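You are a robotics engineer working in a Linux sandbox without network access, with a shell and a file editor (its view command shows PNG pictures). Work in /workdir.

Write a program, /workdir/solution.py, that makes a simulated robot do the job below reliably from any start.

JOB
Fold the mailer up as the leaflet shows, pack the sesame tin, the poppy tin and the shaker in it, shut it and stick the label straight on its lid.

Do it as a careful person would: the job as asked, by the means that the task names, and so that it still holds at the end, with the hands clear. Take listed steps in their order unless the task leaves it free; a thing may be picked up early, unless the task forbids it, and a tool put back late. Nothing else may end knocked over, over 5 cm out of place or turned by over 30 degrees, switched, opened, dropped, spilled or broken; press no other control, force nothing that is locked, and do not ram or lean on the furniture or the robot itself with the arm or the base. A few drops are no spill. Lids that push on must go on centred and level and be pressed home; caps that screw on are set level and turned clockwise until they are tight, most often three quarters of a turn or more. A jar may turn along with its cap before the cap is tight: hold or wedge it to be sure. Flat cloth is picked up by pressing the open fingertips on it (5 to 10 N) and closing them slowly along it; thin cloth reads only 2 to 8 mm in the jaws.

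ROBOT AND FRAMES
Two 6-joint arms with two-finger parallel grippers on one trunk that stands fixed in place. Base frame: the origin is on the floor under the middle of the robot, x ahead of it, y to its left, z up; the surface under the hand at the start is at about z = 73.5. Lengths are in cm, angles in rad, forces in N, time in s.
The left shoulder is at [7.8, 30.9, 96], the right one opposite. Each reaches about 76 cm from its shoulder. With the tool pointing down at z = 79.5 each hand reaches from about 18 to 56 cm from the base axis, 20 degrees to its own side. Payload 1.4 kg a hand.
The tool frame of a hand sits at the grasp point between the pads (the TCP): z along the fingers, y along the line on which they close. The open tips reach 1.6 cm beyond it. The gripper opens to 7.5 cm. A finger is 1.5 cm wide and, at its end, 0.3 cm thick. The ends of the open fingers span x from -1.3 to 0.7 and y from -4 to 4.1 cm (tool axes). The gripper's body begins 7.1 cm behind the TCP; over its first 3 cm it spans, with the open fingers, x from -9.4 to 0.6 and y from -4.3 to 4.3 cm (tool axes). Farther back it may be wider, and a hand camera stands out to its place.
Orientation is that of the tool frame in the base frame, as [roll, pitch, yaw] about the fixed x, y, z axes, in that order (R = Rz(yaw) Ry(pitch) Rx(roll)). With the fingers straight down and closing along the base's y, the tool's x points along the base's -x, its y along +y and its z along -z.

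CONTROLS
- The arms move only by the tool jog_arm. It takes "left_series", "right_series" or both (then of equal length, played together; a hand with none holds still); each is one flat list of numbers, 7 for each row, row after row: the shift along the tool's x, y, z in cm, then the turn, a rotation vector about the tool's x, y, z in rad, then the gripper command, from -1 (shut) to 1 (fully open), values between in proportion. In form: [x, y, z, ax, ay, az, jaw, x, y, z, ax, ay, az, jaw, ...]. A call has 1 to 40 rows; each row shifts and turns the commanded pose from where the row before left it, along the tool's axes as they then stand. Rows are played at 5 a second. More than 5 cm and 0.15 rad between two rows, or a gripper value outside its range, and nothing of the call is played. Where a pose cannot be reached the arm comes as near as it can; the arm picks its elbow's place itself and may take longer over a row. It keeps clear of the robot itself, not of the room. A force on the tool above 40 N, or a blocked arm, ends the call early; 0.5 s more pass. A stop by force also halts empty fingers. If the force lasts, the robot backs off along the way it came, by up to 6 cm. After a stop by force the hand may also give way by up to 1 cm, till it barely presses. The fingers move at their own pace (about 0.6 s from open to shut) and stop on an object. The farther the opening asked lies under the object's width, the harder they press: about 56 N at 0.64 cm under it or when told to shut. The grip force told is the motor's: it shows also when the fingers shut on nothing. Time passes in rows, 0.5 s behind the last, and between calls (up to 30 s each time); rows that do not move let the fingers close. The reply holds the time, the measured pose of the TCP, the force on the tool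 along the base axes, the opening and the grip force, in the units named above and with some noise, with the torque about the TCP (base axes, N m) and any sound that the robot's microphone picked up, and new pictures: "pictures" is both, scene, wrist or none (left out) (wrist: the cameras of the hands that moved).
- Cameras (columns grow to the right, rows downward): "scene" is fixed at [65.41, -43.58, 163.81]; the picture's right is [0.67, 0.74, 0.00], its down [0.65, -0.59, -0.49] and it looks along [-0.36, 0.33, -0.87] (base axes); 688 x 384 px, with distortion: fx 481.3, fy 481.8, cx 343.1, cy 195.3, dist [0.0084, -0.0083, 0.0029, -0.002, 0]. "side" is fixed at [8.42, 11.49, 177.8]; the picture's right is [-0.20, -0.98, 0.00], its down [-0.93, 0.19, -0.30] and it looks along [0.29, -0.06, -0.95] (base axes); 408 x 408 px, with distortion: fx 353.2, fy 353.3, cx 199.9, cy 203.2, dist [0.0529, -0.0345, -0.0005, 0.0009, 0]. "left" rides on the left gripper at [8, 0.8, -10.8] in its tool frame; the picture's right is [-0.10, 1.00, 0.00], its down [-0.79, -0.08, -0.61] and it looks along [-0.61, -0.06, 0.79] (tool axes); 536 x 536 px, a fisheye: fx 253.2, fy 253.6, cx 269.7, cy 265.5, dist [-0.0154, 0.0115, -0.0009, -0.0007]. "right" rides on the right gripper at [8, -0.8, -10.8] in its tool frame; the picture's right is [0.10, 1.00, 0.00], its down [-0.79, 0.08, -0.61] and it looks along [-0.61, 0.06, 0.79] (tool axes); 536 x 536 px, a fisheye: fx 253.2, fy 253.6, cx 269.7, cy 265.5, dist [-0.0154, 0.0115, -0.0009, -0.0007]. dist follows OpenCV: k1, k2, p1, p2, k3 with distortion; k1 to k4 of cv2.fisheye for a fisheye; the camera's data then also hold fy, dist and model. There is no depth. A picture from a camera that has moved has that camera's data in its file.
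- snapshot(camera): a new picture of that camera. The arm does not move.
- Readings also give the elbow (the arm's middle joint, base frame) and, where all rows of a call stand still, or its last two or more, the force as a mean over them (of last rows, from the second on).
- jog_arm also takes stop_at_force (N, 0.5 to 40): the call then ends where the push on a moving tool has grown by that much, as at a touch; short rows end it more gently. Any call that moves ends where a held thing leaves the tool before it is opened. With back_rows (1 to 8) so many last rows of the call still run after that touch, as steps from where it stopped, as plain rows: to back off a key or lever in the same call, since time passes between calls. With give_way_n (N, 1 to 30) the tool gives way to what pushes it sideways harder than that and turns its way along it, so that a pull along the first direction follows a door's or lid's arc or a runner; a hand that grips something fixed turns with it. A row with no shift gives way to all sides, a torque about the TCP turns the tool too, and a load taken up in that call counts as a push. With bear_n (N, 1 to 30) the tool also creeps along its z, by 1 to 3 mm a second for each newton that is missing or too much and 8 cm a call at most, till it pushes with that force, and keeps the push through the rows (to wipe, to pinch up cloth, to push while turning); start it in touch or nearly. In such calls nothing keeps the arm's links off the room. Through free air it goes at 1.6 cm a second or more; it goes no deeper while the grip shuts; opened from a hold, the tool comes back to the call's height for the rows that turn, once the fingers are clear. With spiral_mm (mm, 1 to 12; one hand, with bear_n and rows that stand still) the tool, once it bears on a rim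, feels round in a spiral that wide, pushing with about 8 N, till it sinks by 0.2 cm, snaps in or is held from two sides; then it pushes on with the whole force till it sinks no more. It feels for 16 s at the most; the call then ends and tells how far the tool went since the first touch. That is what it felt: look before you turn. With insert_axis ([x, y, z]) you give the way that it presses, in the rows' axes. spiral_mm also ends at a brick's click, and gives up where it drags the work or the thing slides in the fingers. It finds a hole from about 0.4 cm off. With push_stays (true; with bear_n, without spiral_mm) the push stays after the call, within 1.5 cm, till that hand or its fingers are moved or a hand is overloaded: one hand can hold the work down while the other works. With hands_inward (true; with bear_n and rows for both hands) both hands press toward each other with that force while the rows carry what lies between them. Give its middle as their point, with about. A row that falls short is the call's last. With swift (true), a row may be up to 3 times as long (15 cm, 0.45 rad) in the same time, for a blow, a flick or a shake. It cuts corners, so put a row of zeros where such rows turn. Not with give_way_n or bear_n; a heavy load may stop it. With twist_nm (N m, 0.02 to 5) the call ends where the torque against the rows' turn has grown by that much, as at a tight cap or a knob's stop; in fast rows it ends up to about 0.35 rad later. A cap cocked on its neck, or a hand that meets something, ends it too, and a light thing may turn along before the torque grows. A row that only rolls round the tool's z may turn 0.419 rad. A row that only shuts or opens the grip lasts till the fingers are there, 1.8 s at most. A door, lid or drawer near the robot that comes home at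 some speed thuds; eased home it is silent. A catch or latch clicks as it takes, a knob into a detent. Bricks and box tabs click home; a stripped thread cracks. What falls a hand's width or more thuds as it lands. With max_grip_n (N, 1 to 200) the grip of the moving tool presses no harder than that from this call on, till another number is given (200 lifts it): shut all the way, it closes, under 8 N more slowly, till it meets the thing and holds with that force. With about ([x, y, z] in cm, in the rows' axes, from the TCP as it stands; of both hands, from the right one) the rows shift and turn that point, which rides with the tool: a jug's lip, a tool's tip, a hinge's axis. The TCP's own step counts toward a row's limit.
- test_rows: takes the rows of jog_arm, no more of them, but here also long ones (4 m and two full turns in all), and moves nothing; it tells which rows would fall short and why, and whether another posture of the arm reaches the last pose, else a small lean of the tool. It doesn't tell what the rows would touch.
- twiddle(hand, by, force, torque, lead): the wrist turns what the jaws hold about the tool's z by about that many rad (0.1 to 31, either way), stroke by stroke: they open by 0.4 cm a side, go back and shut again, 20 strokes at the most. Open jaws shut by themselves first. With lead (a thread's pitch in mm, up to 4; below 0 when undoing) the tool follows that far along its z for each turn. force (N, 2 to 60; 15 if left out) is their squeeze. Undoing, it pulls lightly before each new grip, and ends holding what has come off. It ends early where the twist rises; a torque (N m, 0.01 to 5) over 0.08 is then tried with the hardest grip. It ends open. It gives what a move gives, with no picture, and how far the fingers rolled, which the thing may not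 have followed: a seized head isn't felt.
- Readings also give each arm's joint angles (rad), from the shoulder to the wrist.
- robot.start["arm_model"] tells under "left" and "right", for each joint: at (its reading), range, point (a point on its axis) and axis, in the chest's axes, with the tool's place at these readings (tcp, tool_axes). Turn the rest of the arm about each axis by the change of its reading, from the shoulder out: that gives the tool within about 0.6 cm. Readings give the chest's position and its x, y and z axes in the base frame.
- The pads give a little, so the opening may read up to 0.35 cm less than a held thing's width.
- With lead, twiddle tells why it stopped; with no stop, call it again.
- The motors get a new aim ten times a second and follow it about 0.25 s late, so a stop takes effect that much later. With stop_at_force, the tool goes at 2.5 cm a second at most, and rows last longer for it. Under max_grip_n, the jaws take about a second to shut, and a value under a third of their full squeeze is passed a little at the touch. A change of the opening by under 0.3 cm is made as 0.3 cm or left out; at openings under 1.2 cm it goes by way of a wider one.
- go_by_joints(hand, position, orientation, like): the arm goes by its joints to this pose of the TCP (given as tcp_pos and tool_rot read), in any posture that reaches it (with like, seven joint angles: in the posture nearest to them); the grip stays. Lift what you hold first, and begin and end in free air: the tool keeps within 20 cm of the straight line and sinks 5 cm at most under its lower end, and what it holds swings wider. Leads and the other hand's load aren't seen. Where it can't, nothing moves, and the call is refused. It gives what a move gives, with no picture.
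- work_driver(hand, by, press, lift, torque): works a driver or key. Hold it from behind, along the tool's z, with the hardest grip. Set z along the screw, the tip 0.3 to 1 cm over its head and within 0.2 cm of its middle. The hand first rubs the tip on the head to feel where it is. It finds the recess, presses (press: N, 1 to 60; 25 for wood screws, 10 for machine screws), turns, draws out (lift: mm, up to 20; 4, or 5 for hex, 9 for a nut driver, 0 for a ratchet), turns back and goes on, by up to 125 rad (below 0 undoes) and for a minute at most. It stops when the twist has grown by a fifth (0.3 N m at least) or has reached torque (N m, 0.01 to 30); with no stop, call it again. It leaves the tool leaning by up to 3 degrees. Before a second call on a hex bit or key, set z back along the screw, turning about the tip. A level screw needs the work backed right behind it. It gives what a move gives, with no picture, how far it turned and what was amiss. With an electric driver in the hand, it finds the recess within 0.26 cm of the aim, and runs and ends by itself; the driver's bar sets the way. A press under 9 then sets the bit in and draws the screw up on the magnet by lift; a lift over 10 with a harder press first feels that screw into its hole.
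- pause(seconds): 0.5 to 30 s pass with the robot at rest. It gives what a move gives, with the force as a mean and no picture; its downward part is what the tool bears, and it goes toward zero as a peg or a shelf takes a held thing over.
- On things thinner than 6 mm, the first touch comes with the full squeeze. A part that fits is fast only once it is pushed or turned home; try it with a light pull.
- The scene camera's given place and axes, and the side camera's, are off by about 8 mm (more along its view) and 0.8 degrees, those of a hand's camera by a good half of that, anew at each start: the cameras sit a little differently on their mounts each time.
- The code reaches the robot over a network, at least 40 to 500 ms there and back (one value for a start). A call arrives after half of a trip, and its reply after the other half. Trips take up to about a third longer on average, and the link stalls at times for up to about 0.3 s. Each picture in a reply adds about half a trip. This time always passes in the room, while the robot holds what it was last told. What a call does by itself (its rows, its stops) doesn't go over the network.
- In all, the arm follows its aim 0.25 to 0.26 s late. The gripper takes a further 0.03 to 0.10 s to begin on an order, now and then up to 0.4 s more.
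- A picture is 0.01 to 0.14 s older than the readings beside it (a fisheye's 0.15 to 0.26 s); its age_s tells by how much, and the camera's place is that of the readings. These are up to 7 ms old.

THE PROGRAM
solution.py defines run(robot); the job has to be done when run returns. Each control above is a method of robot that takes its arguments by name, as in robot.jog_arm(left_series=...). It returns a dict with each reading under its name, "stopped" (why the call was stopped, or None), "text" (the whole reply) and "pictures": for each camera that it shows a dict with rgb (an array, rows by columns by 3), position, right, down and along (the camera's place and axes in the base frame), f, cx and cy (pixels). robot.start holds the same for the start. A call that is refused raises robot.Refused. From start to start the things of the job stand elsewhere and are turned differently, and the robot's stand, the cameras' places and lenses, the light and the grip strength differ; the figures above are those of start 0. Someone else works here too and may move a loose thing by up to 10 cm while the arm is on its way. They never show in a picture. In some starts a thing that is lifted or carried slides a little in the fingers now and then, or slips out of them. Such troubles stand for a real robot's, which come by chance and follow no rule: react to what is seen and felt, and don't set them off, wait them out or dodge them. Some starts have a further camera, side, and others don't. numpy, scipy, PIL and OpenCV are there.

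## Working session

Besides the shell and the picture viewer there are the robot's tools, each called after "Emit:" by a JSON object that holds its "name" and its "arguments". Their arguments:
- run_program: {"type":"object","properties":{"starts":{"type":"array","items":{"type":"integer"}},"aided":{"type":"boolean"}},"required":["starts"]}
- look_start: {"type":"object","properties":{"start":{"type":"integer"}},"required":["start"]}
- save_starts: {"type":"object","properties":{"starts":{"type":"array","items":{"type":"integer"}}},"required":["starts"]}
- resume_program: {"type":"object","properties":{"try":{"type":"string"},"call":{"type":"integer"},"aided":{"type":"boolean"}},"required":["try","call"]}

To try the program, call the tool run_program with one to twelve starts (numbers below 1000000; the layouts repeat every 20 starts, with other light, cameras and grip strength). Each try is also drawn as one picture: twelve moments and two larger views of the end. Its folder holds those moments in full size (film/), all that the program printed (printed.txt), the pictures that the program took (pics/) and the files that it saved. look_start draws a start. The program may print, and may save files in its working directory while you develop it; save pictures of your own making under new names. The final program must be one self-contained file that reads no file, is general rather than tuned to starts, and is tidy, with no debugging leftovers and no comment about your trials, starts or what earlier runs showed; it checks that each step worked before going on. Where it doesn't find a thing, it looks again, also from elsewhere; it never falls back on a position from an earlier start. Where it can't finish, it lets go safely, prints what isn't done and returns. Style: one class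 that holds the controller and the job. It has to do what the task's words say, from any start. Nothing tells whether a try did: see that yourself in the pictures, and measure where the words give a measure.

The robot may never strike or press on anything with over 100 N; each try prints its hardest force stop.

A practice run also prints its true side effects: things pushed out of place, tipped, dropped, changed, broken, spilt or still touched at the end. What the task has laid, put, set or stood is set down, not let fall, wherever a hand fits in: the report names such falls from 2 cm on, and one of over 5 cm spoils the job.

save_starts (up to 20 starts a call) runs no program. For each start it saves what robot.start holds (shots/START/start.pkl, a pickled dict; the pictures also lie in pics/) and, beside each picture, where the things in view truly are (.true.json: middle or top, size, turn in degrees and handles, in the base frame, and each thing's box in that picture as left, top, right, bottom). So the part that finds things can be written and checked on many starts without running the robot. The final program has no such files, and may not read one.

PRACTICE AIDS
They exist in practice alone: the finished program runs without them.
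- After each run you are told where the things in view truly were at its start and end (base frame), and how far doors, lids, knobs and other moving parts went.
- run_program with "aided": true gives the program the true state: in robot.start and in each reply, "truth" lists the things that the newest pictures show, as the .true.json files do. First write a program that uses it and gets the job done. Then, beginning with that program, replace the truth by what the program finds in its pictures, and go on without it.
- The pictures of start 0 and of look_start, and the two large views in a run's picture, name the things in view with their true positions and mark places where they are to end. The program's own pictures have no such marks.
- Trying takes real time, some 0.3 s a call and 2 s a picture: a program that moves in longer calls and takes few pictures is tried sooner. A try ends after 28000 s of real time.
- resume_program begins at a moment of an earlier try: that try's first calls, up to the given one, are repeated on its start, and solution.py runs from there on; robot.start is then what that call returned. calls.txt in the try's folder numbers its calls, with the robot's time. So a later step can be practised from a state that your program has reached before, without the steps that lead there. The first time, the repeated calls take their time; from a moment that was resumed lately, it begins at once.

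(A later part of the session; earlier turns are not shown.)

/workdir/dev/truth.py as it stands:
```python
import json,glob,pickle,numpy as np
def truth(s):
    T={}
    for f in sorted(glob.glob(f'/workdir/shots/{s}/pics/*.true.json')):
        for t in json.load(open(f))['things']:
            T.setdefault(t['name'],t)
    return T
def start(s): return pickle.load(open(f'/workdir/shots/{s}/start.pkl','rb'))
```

View /workdir/dev/v.png

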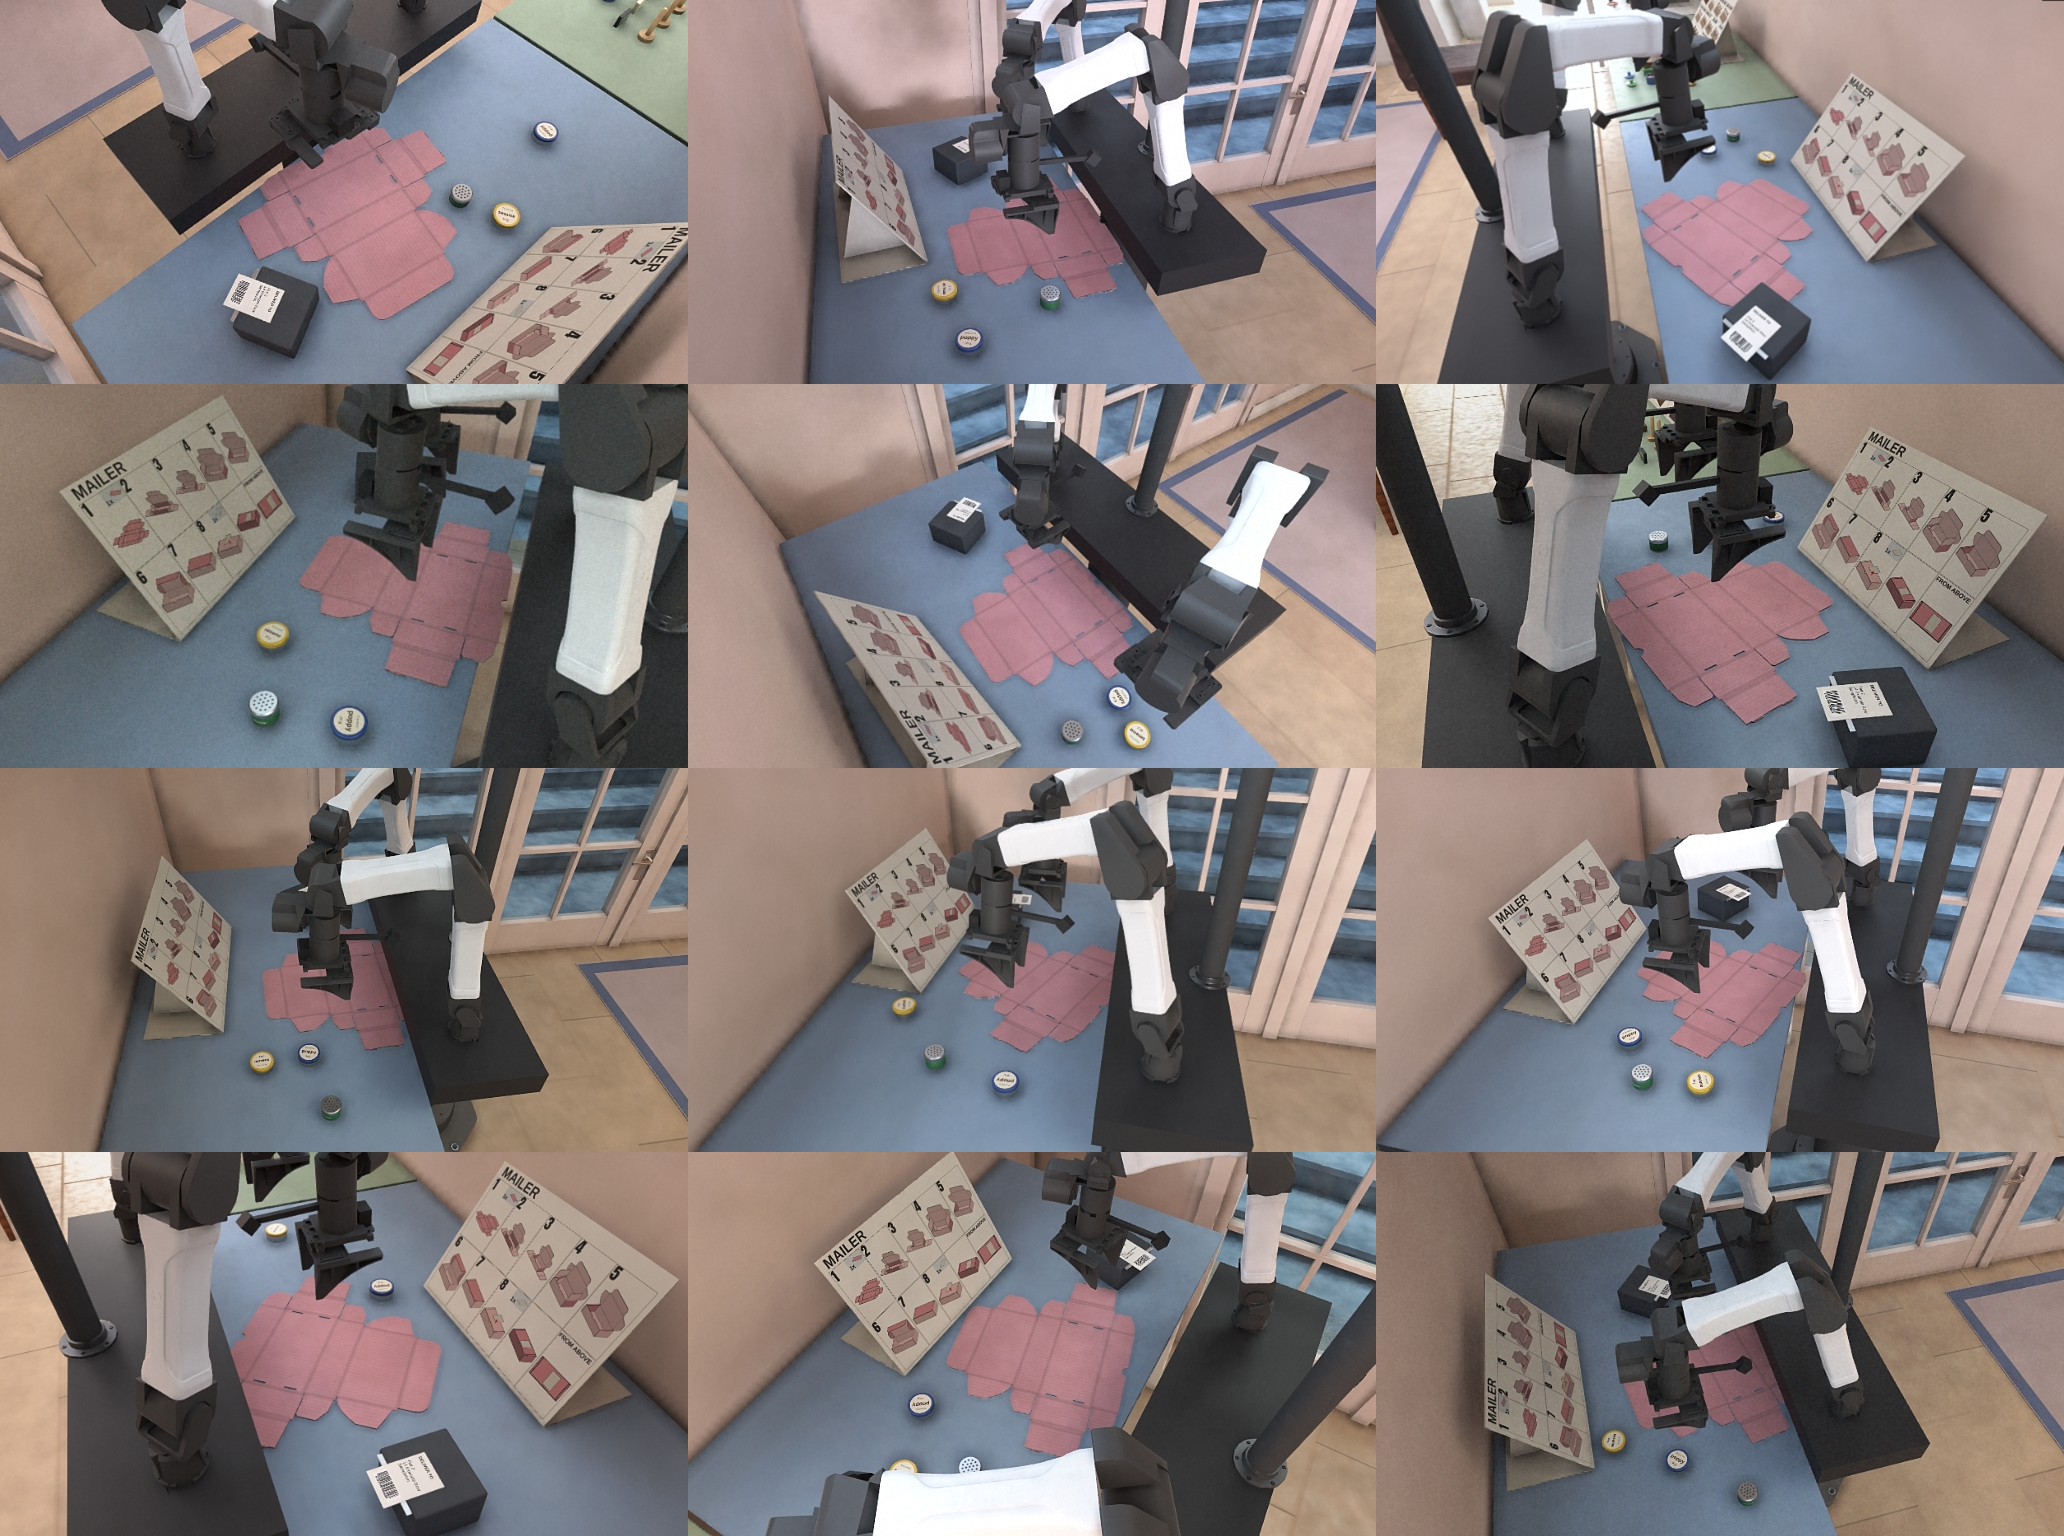

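```bash
cd /workdir
cat > solution.py <<'E'
import numpy as np, pickle
from scipy.spatial.transform import Rotation as Rot
def run(robot):
    st=robot.start
    cmd={h:(np.array(st[h+'_tcp_pos']),Rot.from_euler('xyz',st[h+'_tool_rot']).as_matrix()) for h in('left','right')}
    def rows(h,p,R,jaw,v=3.0):
        p0,R0=cmd[h]; p=np.array(p,float)
        rv=Rot.from_matrix(R0.T@R).as_rotvec()
        n=int(max(1,np.ceil(np.linalg.norm(p-p0)/v),np.ceil(np.linalg.norm(rv)/0.14)))
        out=[];Rc=R0
        for i in range(n):
            out+=list(Rc.T@(p-p0)/n)+list(rv/n)+[jaw]
            Rc=Rc@Rot.from_rotvec(rv/n).as_matrix()
        out+=[0,0,0,0,0,0,jaw]*2
        cmd[h]=(p,R)
        return [float(x) for x in out]
    def go(h,p,R,jaw=1,pics='none'):
        r=robot.jog_arm(**{h+'_series':rows(h,p,R,jaw)},pictures=pics)
        Rm=Rot.from_euler('xyz',r[h+'_tool_rot']).as_matrix()
        print('GO',h,p,'err',np.round(np.array(r[h+'_tcp_pos'])-p,2),np.round(np.degrees(Rot.from_matrix(Rm@R.T).as_rotvec()),1),r[h+'_wrist_force'],r['stopped'])
        return r
    D=np.diag([-1.,1,-1])
    def ori(yaw,pitch): return Rot.from_euler('z',yaw,degrees=True).as_matrix()@Rot.from_euler('y',-pitch,degrees=True).as_matrix()@D
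    r=go('right',[30,-15,105],ori(0,20),pics='both')
    print(r['text']); print(list(r.keys())); print(r.get('truth'))
    r=go('right',[45,-5,100],ori(0,60),pics='wrist')
    r=go('right',[55,-15,100],ori(0,65),pics='wrist')
    r=go('right',[55,0,100],ori(0,65),pics='wrist')
    r=go('right',[52,0,92],ori(0,60),pics='wrist')
    r=go('right',[52,-15,92],ori(0,60),pics='wrist')
    r=go('right',[35,-25,85],ori(0,0),pics='both')
    r=go('right',[35,-25,85],ori(0,0),jaw=-1,pics='both')
    r=go('right',[35,-25,85],ori(0,0),jaw=-1)
    r=go('right',[35,-25,85],ori(0,0),jaw=1)
    r=go('right',[28,-28,80],ori(0,0),pics='both')
    r=go('right',[35,-11,88],ori(0,0),pics='both')
    r=go('right',[52,-14,85],ori(0,0),pics='both')
    r=go('right',[30,-45,100],ori(0,0),pics='both')
    r=go('left',[35,5,85],ori(0,0),pics='both')
    print(r['text']); print(r.get('truth'))
    r=robot.snapshot(camera='side'); print(r['text'])
    r=robot.test_rows(left_series=[0,0,-10,0,0,0,1, -50,0,0,0,0,0,1]); print(r)
E
```

```text
(no output)
```

Emit:
{"name": "run_program", "arguments": {"starts": [0], "aided": true}}

```text
start 0: the program ran to its end; ended at 35 s after 17 calls; force stops 0; side effects: none; picture: runs/002_start0/film.png
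truly, at the start (base frame, cm): mailer middle [27.8, -11.0, 73.6], turned -102.0 degrees; sesame tin middle [54.9, 8.4, 74.7], turned 28.0 degrees; mailer inside top [28.2, -11.1, 73.8], turned -102.0 degrees; poppy tin middle [47.6, 31.8, 74.7], turned 169.0 degrees; shaker middle [45.6, 5.2, 75.2], turned -57.0 degrees; label middle [36.1, -40.3, 81.0], turned -63.0 degrees; mailer right outer wall middle [25.0, -24.5, 73.6], turned to 0.0 degrees (shut 90.0, open 0.0); mailer right back ear middle [33.4, -25.5, 73.6], turned to 0.0 degrees (shut 90.0, open 0.0); mailer right wall top middle [24.3, -27.7, 73.6], turned to 0.0 degrees (shut 90.0, open 0.0); mailer back wall middle [36.2, -12.8, 73.6], turned to -0.0 degrees (shut 90.0, open 0.0); mailer right front ear middle [16.9, -22.0, 73.6], turned to -0.0 degrees (shut 90.0, open 0.0); mailer right inner wall middle [23.7, -30.8, 73.6], turned to 0.0 degrees (shut 90.0, open 0.0); mailer front wall middle [19.5, -9.3, 73.6], turned to 0.0 degrees (shut 90.0, open 0.0); mailer right lid wing middle [42.1, -26.1, 73.6], turned to 0.0 degrees (shut 90.0, open 0.0); mailer lid middle [44.4, -14.5, 73.6], turned to -0.0 degrees (shut 90.0, open 0.0); label feeder middle [39.5, -38.6, 77.2], turned -63.0 degrees
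truly, at the end (base frame, cm): mailer middle [27.8, -11.0, 73.6], turned -102.0 degrees; sesame tin middle [54.9, 8.4, 74.7], turned 28.0 degrees; mailer inside top [28.2, -11.1, 73.8], turned -102.0 degrees; poppy tin middle [47.6, 31.8, 74.7], turned 169.0 degrees; shaker middle [45.6, 5.2, 75.2], turned -57.0 degrees; label middle [36.1, -40.3, 81.0], turned -63.0 degrees; mailer left wall top middle [31.3, 5.6, 73.6], turned to 0.0 degrees (shut 90.0, open 0.0); mailer left inner wall middle [31.9, 8.7, 73.6], turned to 0.0 degrees (shut 90.0, open 0.0); mailer left outer wall middle [30.6, 2.4, 73.6], turned to 0.0 degrees (shut 90.0, open 0.0); mailer left back ear middle [38.7, 0.0, 73.6], turned to 0.0 degrees (shut 90.0, open 0.0); mailer left front ear middle [22.2, 3.4, 73.6], turned to -0.0 degrees (shut 90.0, open 0.0); mailer left lid wing middle [46.9, -2.9, 73.6], turned to 0.0 degrees (shut 90.0, open 0.0); mailer back wall middle [36.2, -12.8, 73.6], turned to -0.0 degrees (shut 90.0, open 0.0); mailer front wall middle [19.5, -9.3, 73.6], turned to 0.0 degrees (shut 90.0, open 0.0); mailer lid middle [44.4, -14.5, 73.6], turned to -0.0 degrees (shut 90.0, open 0.0); label feeder middle [39.5, -38.6, 77.2], turned -63.0 degrees
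truly, parts that move: mailer right outer wall turns from 90 (shut) to 0 (open) degrees: 0 at the start, 0 to 0 on the way, 0 at the end; mailer right back ear turns from 90 (shut) to 0 (open) degrees: 0 at the start, 0 to 0 on the way, 0 at the end; mailer right wall top turns from 90 (shut) to 0 (open) degrees: 0 at the start, 0 to 0 on the way, 0 at the end; mailer back wall turns from 90 (shut) to 0 (open) degrees: -0 at the start, -0 to -0 on the way, -0 at the end; mailer right front ear turns from 90 (shut) to 0 (open) degrees: -0 at the start, -0 to -0 on the way, -0 at the end; mailer right inner wall turns from 90 (shut) to 0 (open) degrees: 0 at the start, 0 to 0 on the way, 0 at the end; mailer front wall turns from 90 (shut) to 0 (open) degrees: 0 at the start, 0 to 0 on the way, 0 at the end; mailer right lid wing turns from 90 (shut) to 0 (open) degrees: 0 at the start, 0 to 0 on the way, 0 at the end
foot_top_z': [73.5, 73.8]}, {'name': 'sesame tin', 'centre': [54.9, 8.4, 74.7], 'size': [5.4, 5.4, 2.4], 'yaw': 28.0, 'tilt': 0, 'foot_top_z': [73.5, 75.9]}, {'name': 'mailer inside', 'top': [28.2, -11.1, 73.8], 'size': [17.2, 8.6], 'yaw': -102.0}, {'name': 'poppy tin', 'centre': [47.6, 31.8, 74.7], 'size': [5.4, 5.4, 2.4], 'yaw': 169.0, 'tilt': 0, 'foot_top_z': [73.5, 75.9]}, {'name': 'shaker', 'centre': [45.6, 5.2, 75.2], 'size': [4.4, 4.4, 3.4], 'yaw': -57.0, 'tilt': 0, 'foot_top_z': [73.5, 76.9]}, {'name': 'label', 'centre': [36.1, -40.3, 81.0], 'size': [6.0, 9.0, 0.0], 'yaw': -63.0, 'tilt': 0, 'foot_top_z': [80.9, 81.1]}, {'name': 'mailer left wall top', 'centre': [31.3, 5.6, 73.6], 'moves': 'turns', 'axis': [0.98, -0.21, 0.0], 'pivot': [31.2, 5.2, 73.6], 'now': 0.0, 'shut_open': [90.0, 0.0]}, {'name': 'mailer left inner wall', 'centre': [31.9, 8.7, 73.6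], 'handles': [[32.4, 10.7, 73.6]], 'moves': 'turns', 'axis': [0.98, -0.21, 0.0], 'pivot': [31.4, 5.9, 73.6], 'now': 0.0, 'shut_open': [90.0, 0.0]}, {'name': 'mailer left outer wall', 'centre': [30.6, 2.4, 73.6], 'moves': 'turns', 'axis': [0.98, -0.21, 0.0], 'pivot': [30.0, -0.4, 73.6], 'now': 0.0, 'shut_open': [90.0, 0.0]}, {'name': 'mailer left back ear', 'centre': [38.7, 0.0, 73.6], 'handles': [[38.7, 1.9, 73.6]], 'moves': 'turns', 'axis': [0.98, -0.21, 0.0], 'pivot': [38.4, -2.5, 73.6], 'now': 0.0, 'shut_open': [90.0, 0.0]}, {'name': 'mailer left front ear', 'centre': [22.2, 3.4, 73.6], 'handles': [[23.0, 5.2, 73.6]], 'moves': 'turns', 'axis': [0.98, -0.21, 0.0], 'pivot': [21.5, 1.0, 73.6], 'now': -0.0, 'shut_open': [90.0, 0.0]}, {'name': 'mailer left lid wing', 'centre': [46.9, -2.9, 73.6], 'handles': [[48.5, -1.3, 73.6]], 'moves': 'turns', 'axis': [0.98, -0.21, 0.0], 'pivot': [46.2, -5.0, 73.6], 'now': 0.0, 'shut_open': [90.0, 0.0]}, {'name': 'mailer back wall', 'centre': [36.2, -12.8, 73.6], 'moves': 'turns', 'axis': [-0.21, -0.98, 0.0], 'pivot': [33.3, -12.2, 73.6], 'now': -0.0, 'shut_open': [90.0, 0.0]}, {'name': 'mailer front wall', 'centre': [19.5, -9.3, 73.6], 'moves': 'turns', 'axis': [0.21, 0.98, 0.0], 'pivot': [22.3, -9.9, 73.6], 'now': 0.0, 'shut_open': [90.0, 0.0]}, {'name': 'mailer lid', 'centre': [44.4, -14.5, 73.6], 'moves': 'turns', 'axis': [-0.21, -0.98, 0.0], 'pivot': [39.0, -13.4, 73.6], 'now': -0.0, 'shut_open': [90.0, 0.0]}, {'name': 'label feeder', 'centre': [39.5, -38.6, 77.2], 'size': [12.0, 11.8, 7.5], 'yaw': -63.0, 'tilt': 0, 'foot_top_z': [73.5, 81.0]}], 'pictures': {}}
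```

```bash
cd /workdir/runs/002_start0; ls . pics film; cut -c1-400 printed.txt; cat calls.txt | cut -c1-200
```

```text
.:
calls.txt
film
film.png
pics
printed.txt
solution.py

film:
00_0s.png
01_2s.png
02_8s.png
03_15s.png
04_17s.png
05_22s.png
06_22s.png
07_24s.png
08_26s.png
09_30s.png
10_34s.png
11_35s.png

pics:
000_left.json
000_left.png
000_right.json
000_right.png
000_scene.json
000_scene.png
000_side.json
000_side.png
001_right.json
001_right.png
001_scene.json
001_scene.png
002_right.json
002_right.png
003_right.json
003_right.png
004_right.json
004_right.png
006_right.json
006_right.png
007_right.json
007_right.png
008_right.json
008_right.png
008_scene.json
008_scene.png
009_right.json
009_right.png
009_scene.json
009_scene.png
012_right.json
012_right.png
012_scene.json
012_scene.png
013_right.json
013_right.png
013_scene.json
013_scene.png
014_right.json
014_right.png
014_scene.json
014_scene.png
015_right.json
015_right.png
015_scene.json
015_scene.png
016_left.json
016_left.png
016_scene.json
016_scene.png
017_side.json
017_side.png
GO right [30, -15, 105] err [-0.03 -0.09 -0.22] [-0.3  0.9  0.2] [-1.9, -2.4, -5.4] None
time: 1.7
left_tcp_pos: [27.76, 44.0, 99.14]
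left_tool_rot: [3.131, 0.003, -3.14]
left_wrist_force: [-0.4, -1.0, -1.1]
left_mean force: [0.1, -0.13, 0.01]
left_ft_torque: [-0.05, 0.0, 0.03]
left_width: 7.49
left_grasp_force: 0.1
left_joint angles: [-0.487, 0.087, 0.0, 1.689, 1.358, 1.578, -0.485]
left_elbow: [9.79, 32.0, 122.31]
right_tcp_pos: [29.97, -15.09, 104.78]
right_tool_rot: [-3.136, 0.334, -3.137]
right_wrist_force: [-1.9, -2.4, -5.4]
right_mean force: [1.7, 0.04, -0.39]
right_ft_torque: [0.06, -0.05, 0.03]
right_width: 7.49
right_grasp_force: 0.0
right_joint angles: [0.585, -0.045, 0.0, 1.588, 1.319, 1.756, 0.553]
right_elbow: [6.7, -29.51, 122.42]
right joints allow a turn about the tool's z of: [1.571, -2.793]
chest position: [0.01, -0.0, 96.01]
chest axes: [[1.0, 0.0, 0.0], [0.0, 1.0, 0.0], [0.0, 0.0, 1.0]]
['stopped', 'text', 'time', 'left_tcp_pos', 'left_tool_rot', 'left_wrist_force', 'left_mean force', 'left_ft_torque', 'left_width', 'left_grasp_force', 'left_joint angles', 'left_elbow', 'right_tcp_pos', 'right_tool_rot', 'right_wrist_force', 'right_mean force', 'right_ft_torque', 'right_width', 'right_grasp_force', 'right_joint angles', 'right_elbow', "right joints allow a turn about the tool's z
[{'name': 'mailer', 'centre': [27.8, -11.0, 73.6], 'size': [21.6, 11.3, 0.3], 'yaw': -102.0, 'tilt': 0, 'foot_top_z': [73.5, 73.8]}, {'name': 'sesame tin', 'centre': [54.9, 8.4, 74.7], 'size': [5.4, 5.4, 2.4], 'yaw': 28.0, 'tilt': 0, 'foot_top_z': [73.5, 75.9]}, {'name': 'mailer inside', 'top': [28.2, -11.1, 73.8], 'size': [17.2, 8.6], 'yaw': -102.0}, {'name': 'poppy tin', 'centre': [47.6, 31.8, 7
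GO right [45, -5, 100] err [ 0.04 -0.13  0.29] [ 0.5  0.1 -0.2] [0.3, -0.4, 1.8] None
GO right [55, -15, 100] err [-0.17 -0.01 -0.06] [-0.1  0.4  0. ] [-1.7, -0.6, -0.3] None
GO right [55, 0, 100] err [ 0.   -0.03  0.2 ] [ 0.  -0.   0.3] [-1.7, -2.1, -0.5] None
GO right [52, 0, 92] err [ 0.16 -0.13  0.37] [-0.1 -0.2 -0.2] [0.6, 0.4, 1.4] None
GO right [52, -15, 92] err [ 0.03  0.08 -0.33] [-0.   0.4 -0.2] [2.1, 1.7, -0.9] None
GO right [35, -25, 85] err [-0.07  0.07  0.05] [-0.1 -0.3 -0.2] [3.7, 0.3, -1.7] None
GO right [35, -25, 85] err [-0.08  0.07  0.06] [ 0.  -0.1  0.1] [-2.1, 0.2, -0.4] None
GO right [35, -25, 85] err [-0.08  0.07  0.06] [ 0.  -0.1  0.1] [-1.2, -0.6, -0.3] None
GO right [35, -25, 85] err [-0.06  0.06  0.08] [ 0.1 -0.2  0. ] [0.5, 0.8, -0.3] None
GO right [28, -28, 80] err [-0.07  0.15 -0.08] [-0.1  0.6 -0.2] [4.5, 1.4, -1.9] None
GO right [35, -11, 88] err [0.02 0.05 0.04] [ 0.5 -0.2  0.1] [-1.2, -1.5, -0.5] None
GO right [52, -14, 85] err [-1.01  0.35  0.15] [ 0.3 -0.4 -0.2] [-3.7, -1.2, 0.3] None
GO right [30, -45, 100] err [-1.02  0.11 -0.22] [-0.3  0.4 -0.2] [0.7, -1.0, -0.6] None
GO left [35, 5, 85] err [-0.07 -0.3   0.13] [-1.  0. -0.] [-1.6, 1.4, 0.0] None
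time: 34.4
left_tcp_pos: [34.93, 4.7, 85.13]
left_tool_rot: [-3.124, 0.0, -3.142]
left_wrist_force: [-1.6, 1.4, 0.0]
left_mean force: [-4.02, 3.25, -0.56]
left_ft_torque: [-0.12, 0.03, -0.04]
left_width: 7.49
left_grasp_force: 0.0
left_joint angles: [0.644, 0.637, 0.0, 1.499, 0.995, 1.557, 0.644]
left_elbow: [20.21, 19.38, 117.21]
right_tcp_pos: [28.98, -44.89, 99.79]
right_tool_rot: [-3.136, -0.007, 3.138]
right_wrist_force: [1.5, -0.7, -0.2]
right_mean force: [1.22, 0.27, -0.18]
right_ft_torque: [-0.03, 0.01, -0.02]
right_width: 7.49
right_grasp_force: 0.1
right_joint angles: [-0.494, 0.155, 0.0, 1.588, 1.401, 1.58, -0.492]
right_elbow: [11.4, -32.9, 122.11]
left joints allow a turn about the tool's z of: [2.793, -1.396]
chest position: [0.01, -0.0, 96.01]
chest axes: [[1.0, 0.0, 0.0], [0.0, 1.0, 0.0], [0.0, 0.0, 1.0]]
[{'name': 'mailer', 'centre': [27.8, -11.0, 73.6], 'size': [21.6, 11.3, 0.3], 'yaw': -102.0, 'tilt': 0, 'foot_top_z': [73.5, 73.8]}, {'name': 'sesame tin', 'centre': [54.9, 8.4, 74.7], 'size': [5.4, 5.4, 2.4], 'yaw': 28.0, 'tilt': 0, 'foot_top_z': [73.5, 75.9]}, {'name': 'mailer inside', 'top': [28.2, -11.1, 73.8], 'size': [17.2, 8.6], 'yaw': -102.0}, {'name': 'poppy tin', 'centre': [47.6, 31.8, 7
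taken
{'stopped': None, 'text': 'left hand would fall short: row 2 (row 2: joint 4 at its end (1 is at the shoulder); short by 44.2 cm and 0.0 rad; no clear posture reaches the last pose from here)', 'left hand would fall short': 'row 2 (row 2: joint 4 at its end (1 is at the shoulder); short by 44.2 cm and 0.0 rad; no clear posture reaches the last pose from here)', 'truth': [{'name': 'mailer', 'centre
1 1.7 s jog_arm
2 4.2 s jog_arm
3 6.3 s jog_arm
4 8.4 s jog_arm
5 10.1 s jog_arm
6 12.3 s jog_arm
7 15.0 s jog_arm
8 16.7 s jog_arm
9 18.1 s jog_arm
10 19.9 s jog_arm
11 21.8 s jog_arm
12 24.4 s jog_arm
13 26.3 s jog_arm
14 30.2 s jog_arm
15 34.4 s jog_arm
16 34.6 s snapshot
17 34.8 s test_rows
```

```bash
cd /workdir; cat > dev/mont.py <<'E'
import sys
from PIL import Image, ImageDraw
def mont(files,out='/workdir/dev/v.png',cols=3,scale=1.0,rot=0,crop=None):
    ims=[Image.open(f).convert('RGB') for f in files]
    if crop: ims=[i.crop(crop) for i in ims]
    if rot: ims=[i.rotate(rot) for i in ims]
    ims=[i.resize((int(i.width*scale),int(i.height*scale)),Image.LANCZOS) for i in ims]
    w=max(i.width for i in ims);h=max(i.height for i in ims)
    cols=min(cols,len(ims))
    W=Image.new('RGB',(w*cols,h*((len(ims)+cols-1)//cols)))
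    for k,(i,f) in enumerate(zip(ims,files)):
        ImageDraw.Draw(i).text((3,3),f.split('/')[-1],fill=(255,255,0))
        W.paste(i,((k%cols)*w,(k//cols)*h))
    W.save(out)
if __name__=='__main__':
    import argparse
    a=argparse.ArgumentParser();a.add_argument('f',nargs='+');a.add_argument('-c',type=int,default=3);a.add_argument('-s',type=float,default=1);a.add_argument('-r',type=int,default=0);a.add_argument('-b',default=None);a.add_argument('-o',default='/workdir/dev/v.png')
    a=a.parse_args(); mont(a.f,a.o,a.c,a.s,a.r,tuple(map(int,a.b.split(','))) if a.b else None)
E
cd runs/002_start0/pics; python3 /workdir/dev/mont.py 003_right.png 004_right.png 006_right.png 007_right.png -c 2 -s 1.7 -r 180 -b 0,0,536,420
```

```text
(no output)
```

View /workdir/dev/v.png

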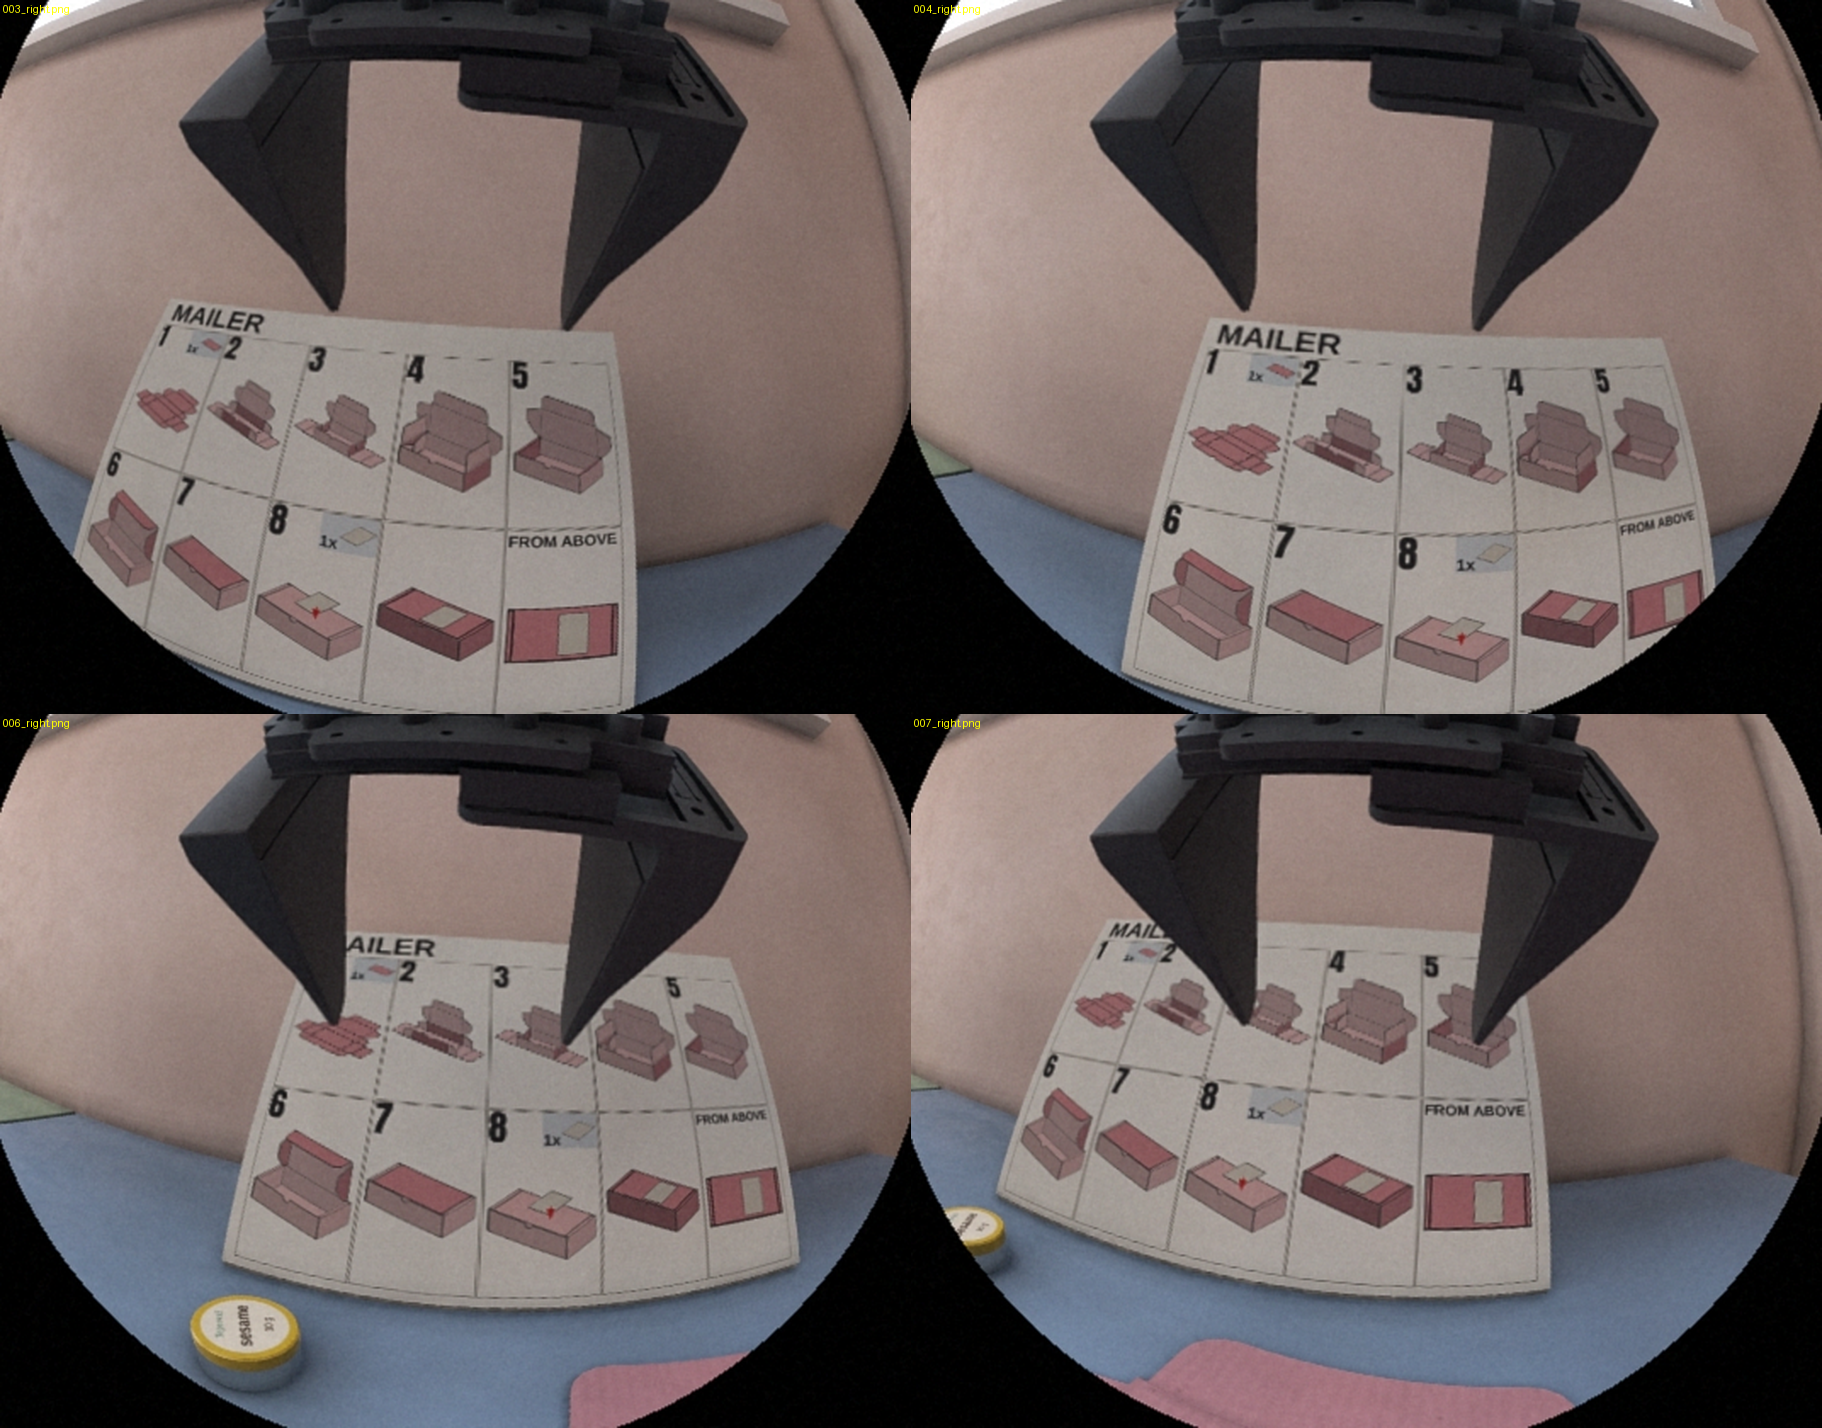

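```bash
cd /workdir/runs/002_start0/pics; python3 /workdir/dev/mont.py 008_right.png 009_right.png 012_right.png 013_right.png 014_right.png 016_left.png -c 3 -s 1.2 -r 180; python3 /workdir/dev/mont.py 008_scene.png 009_scene.png 012_scene.png 016_scene.png -c 2 -s 2.2 -b 120,0,520,300 -o /workdir/dev/v2.png
```

```text
(no output)
```

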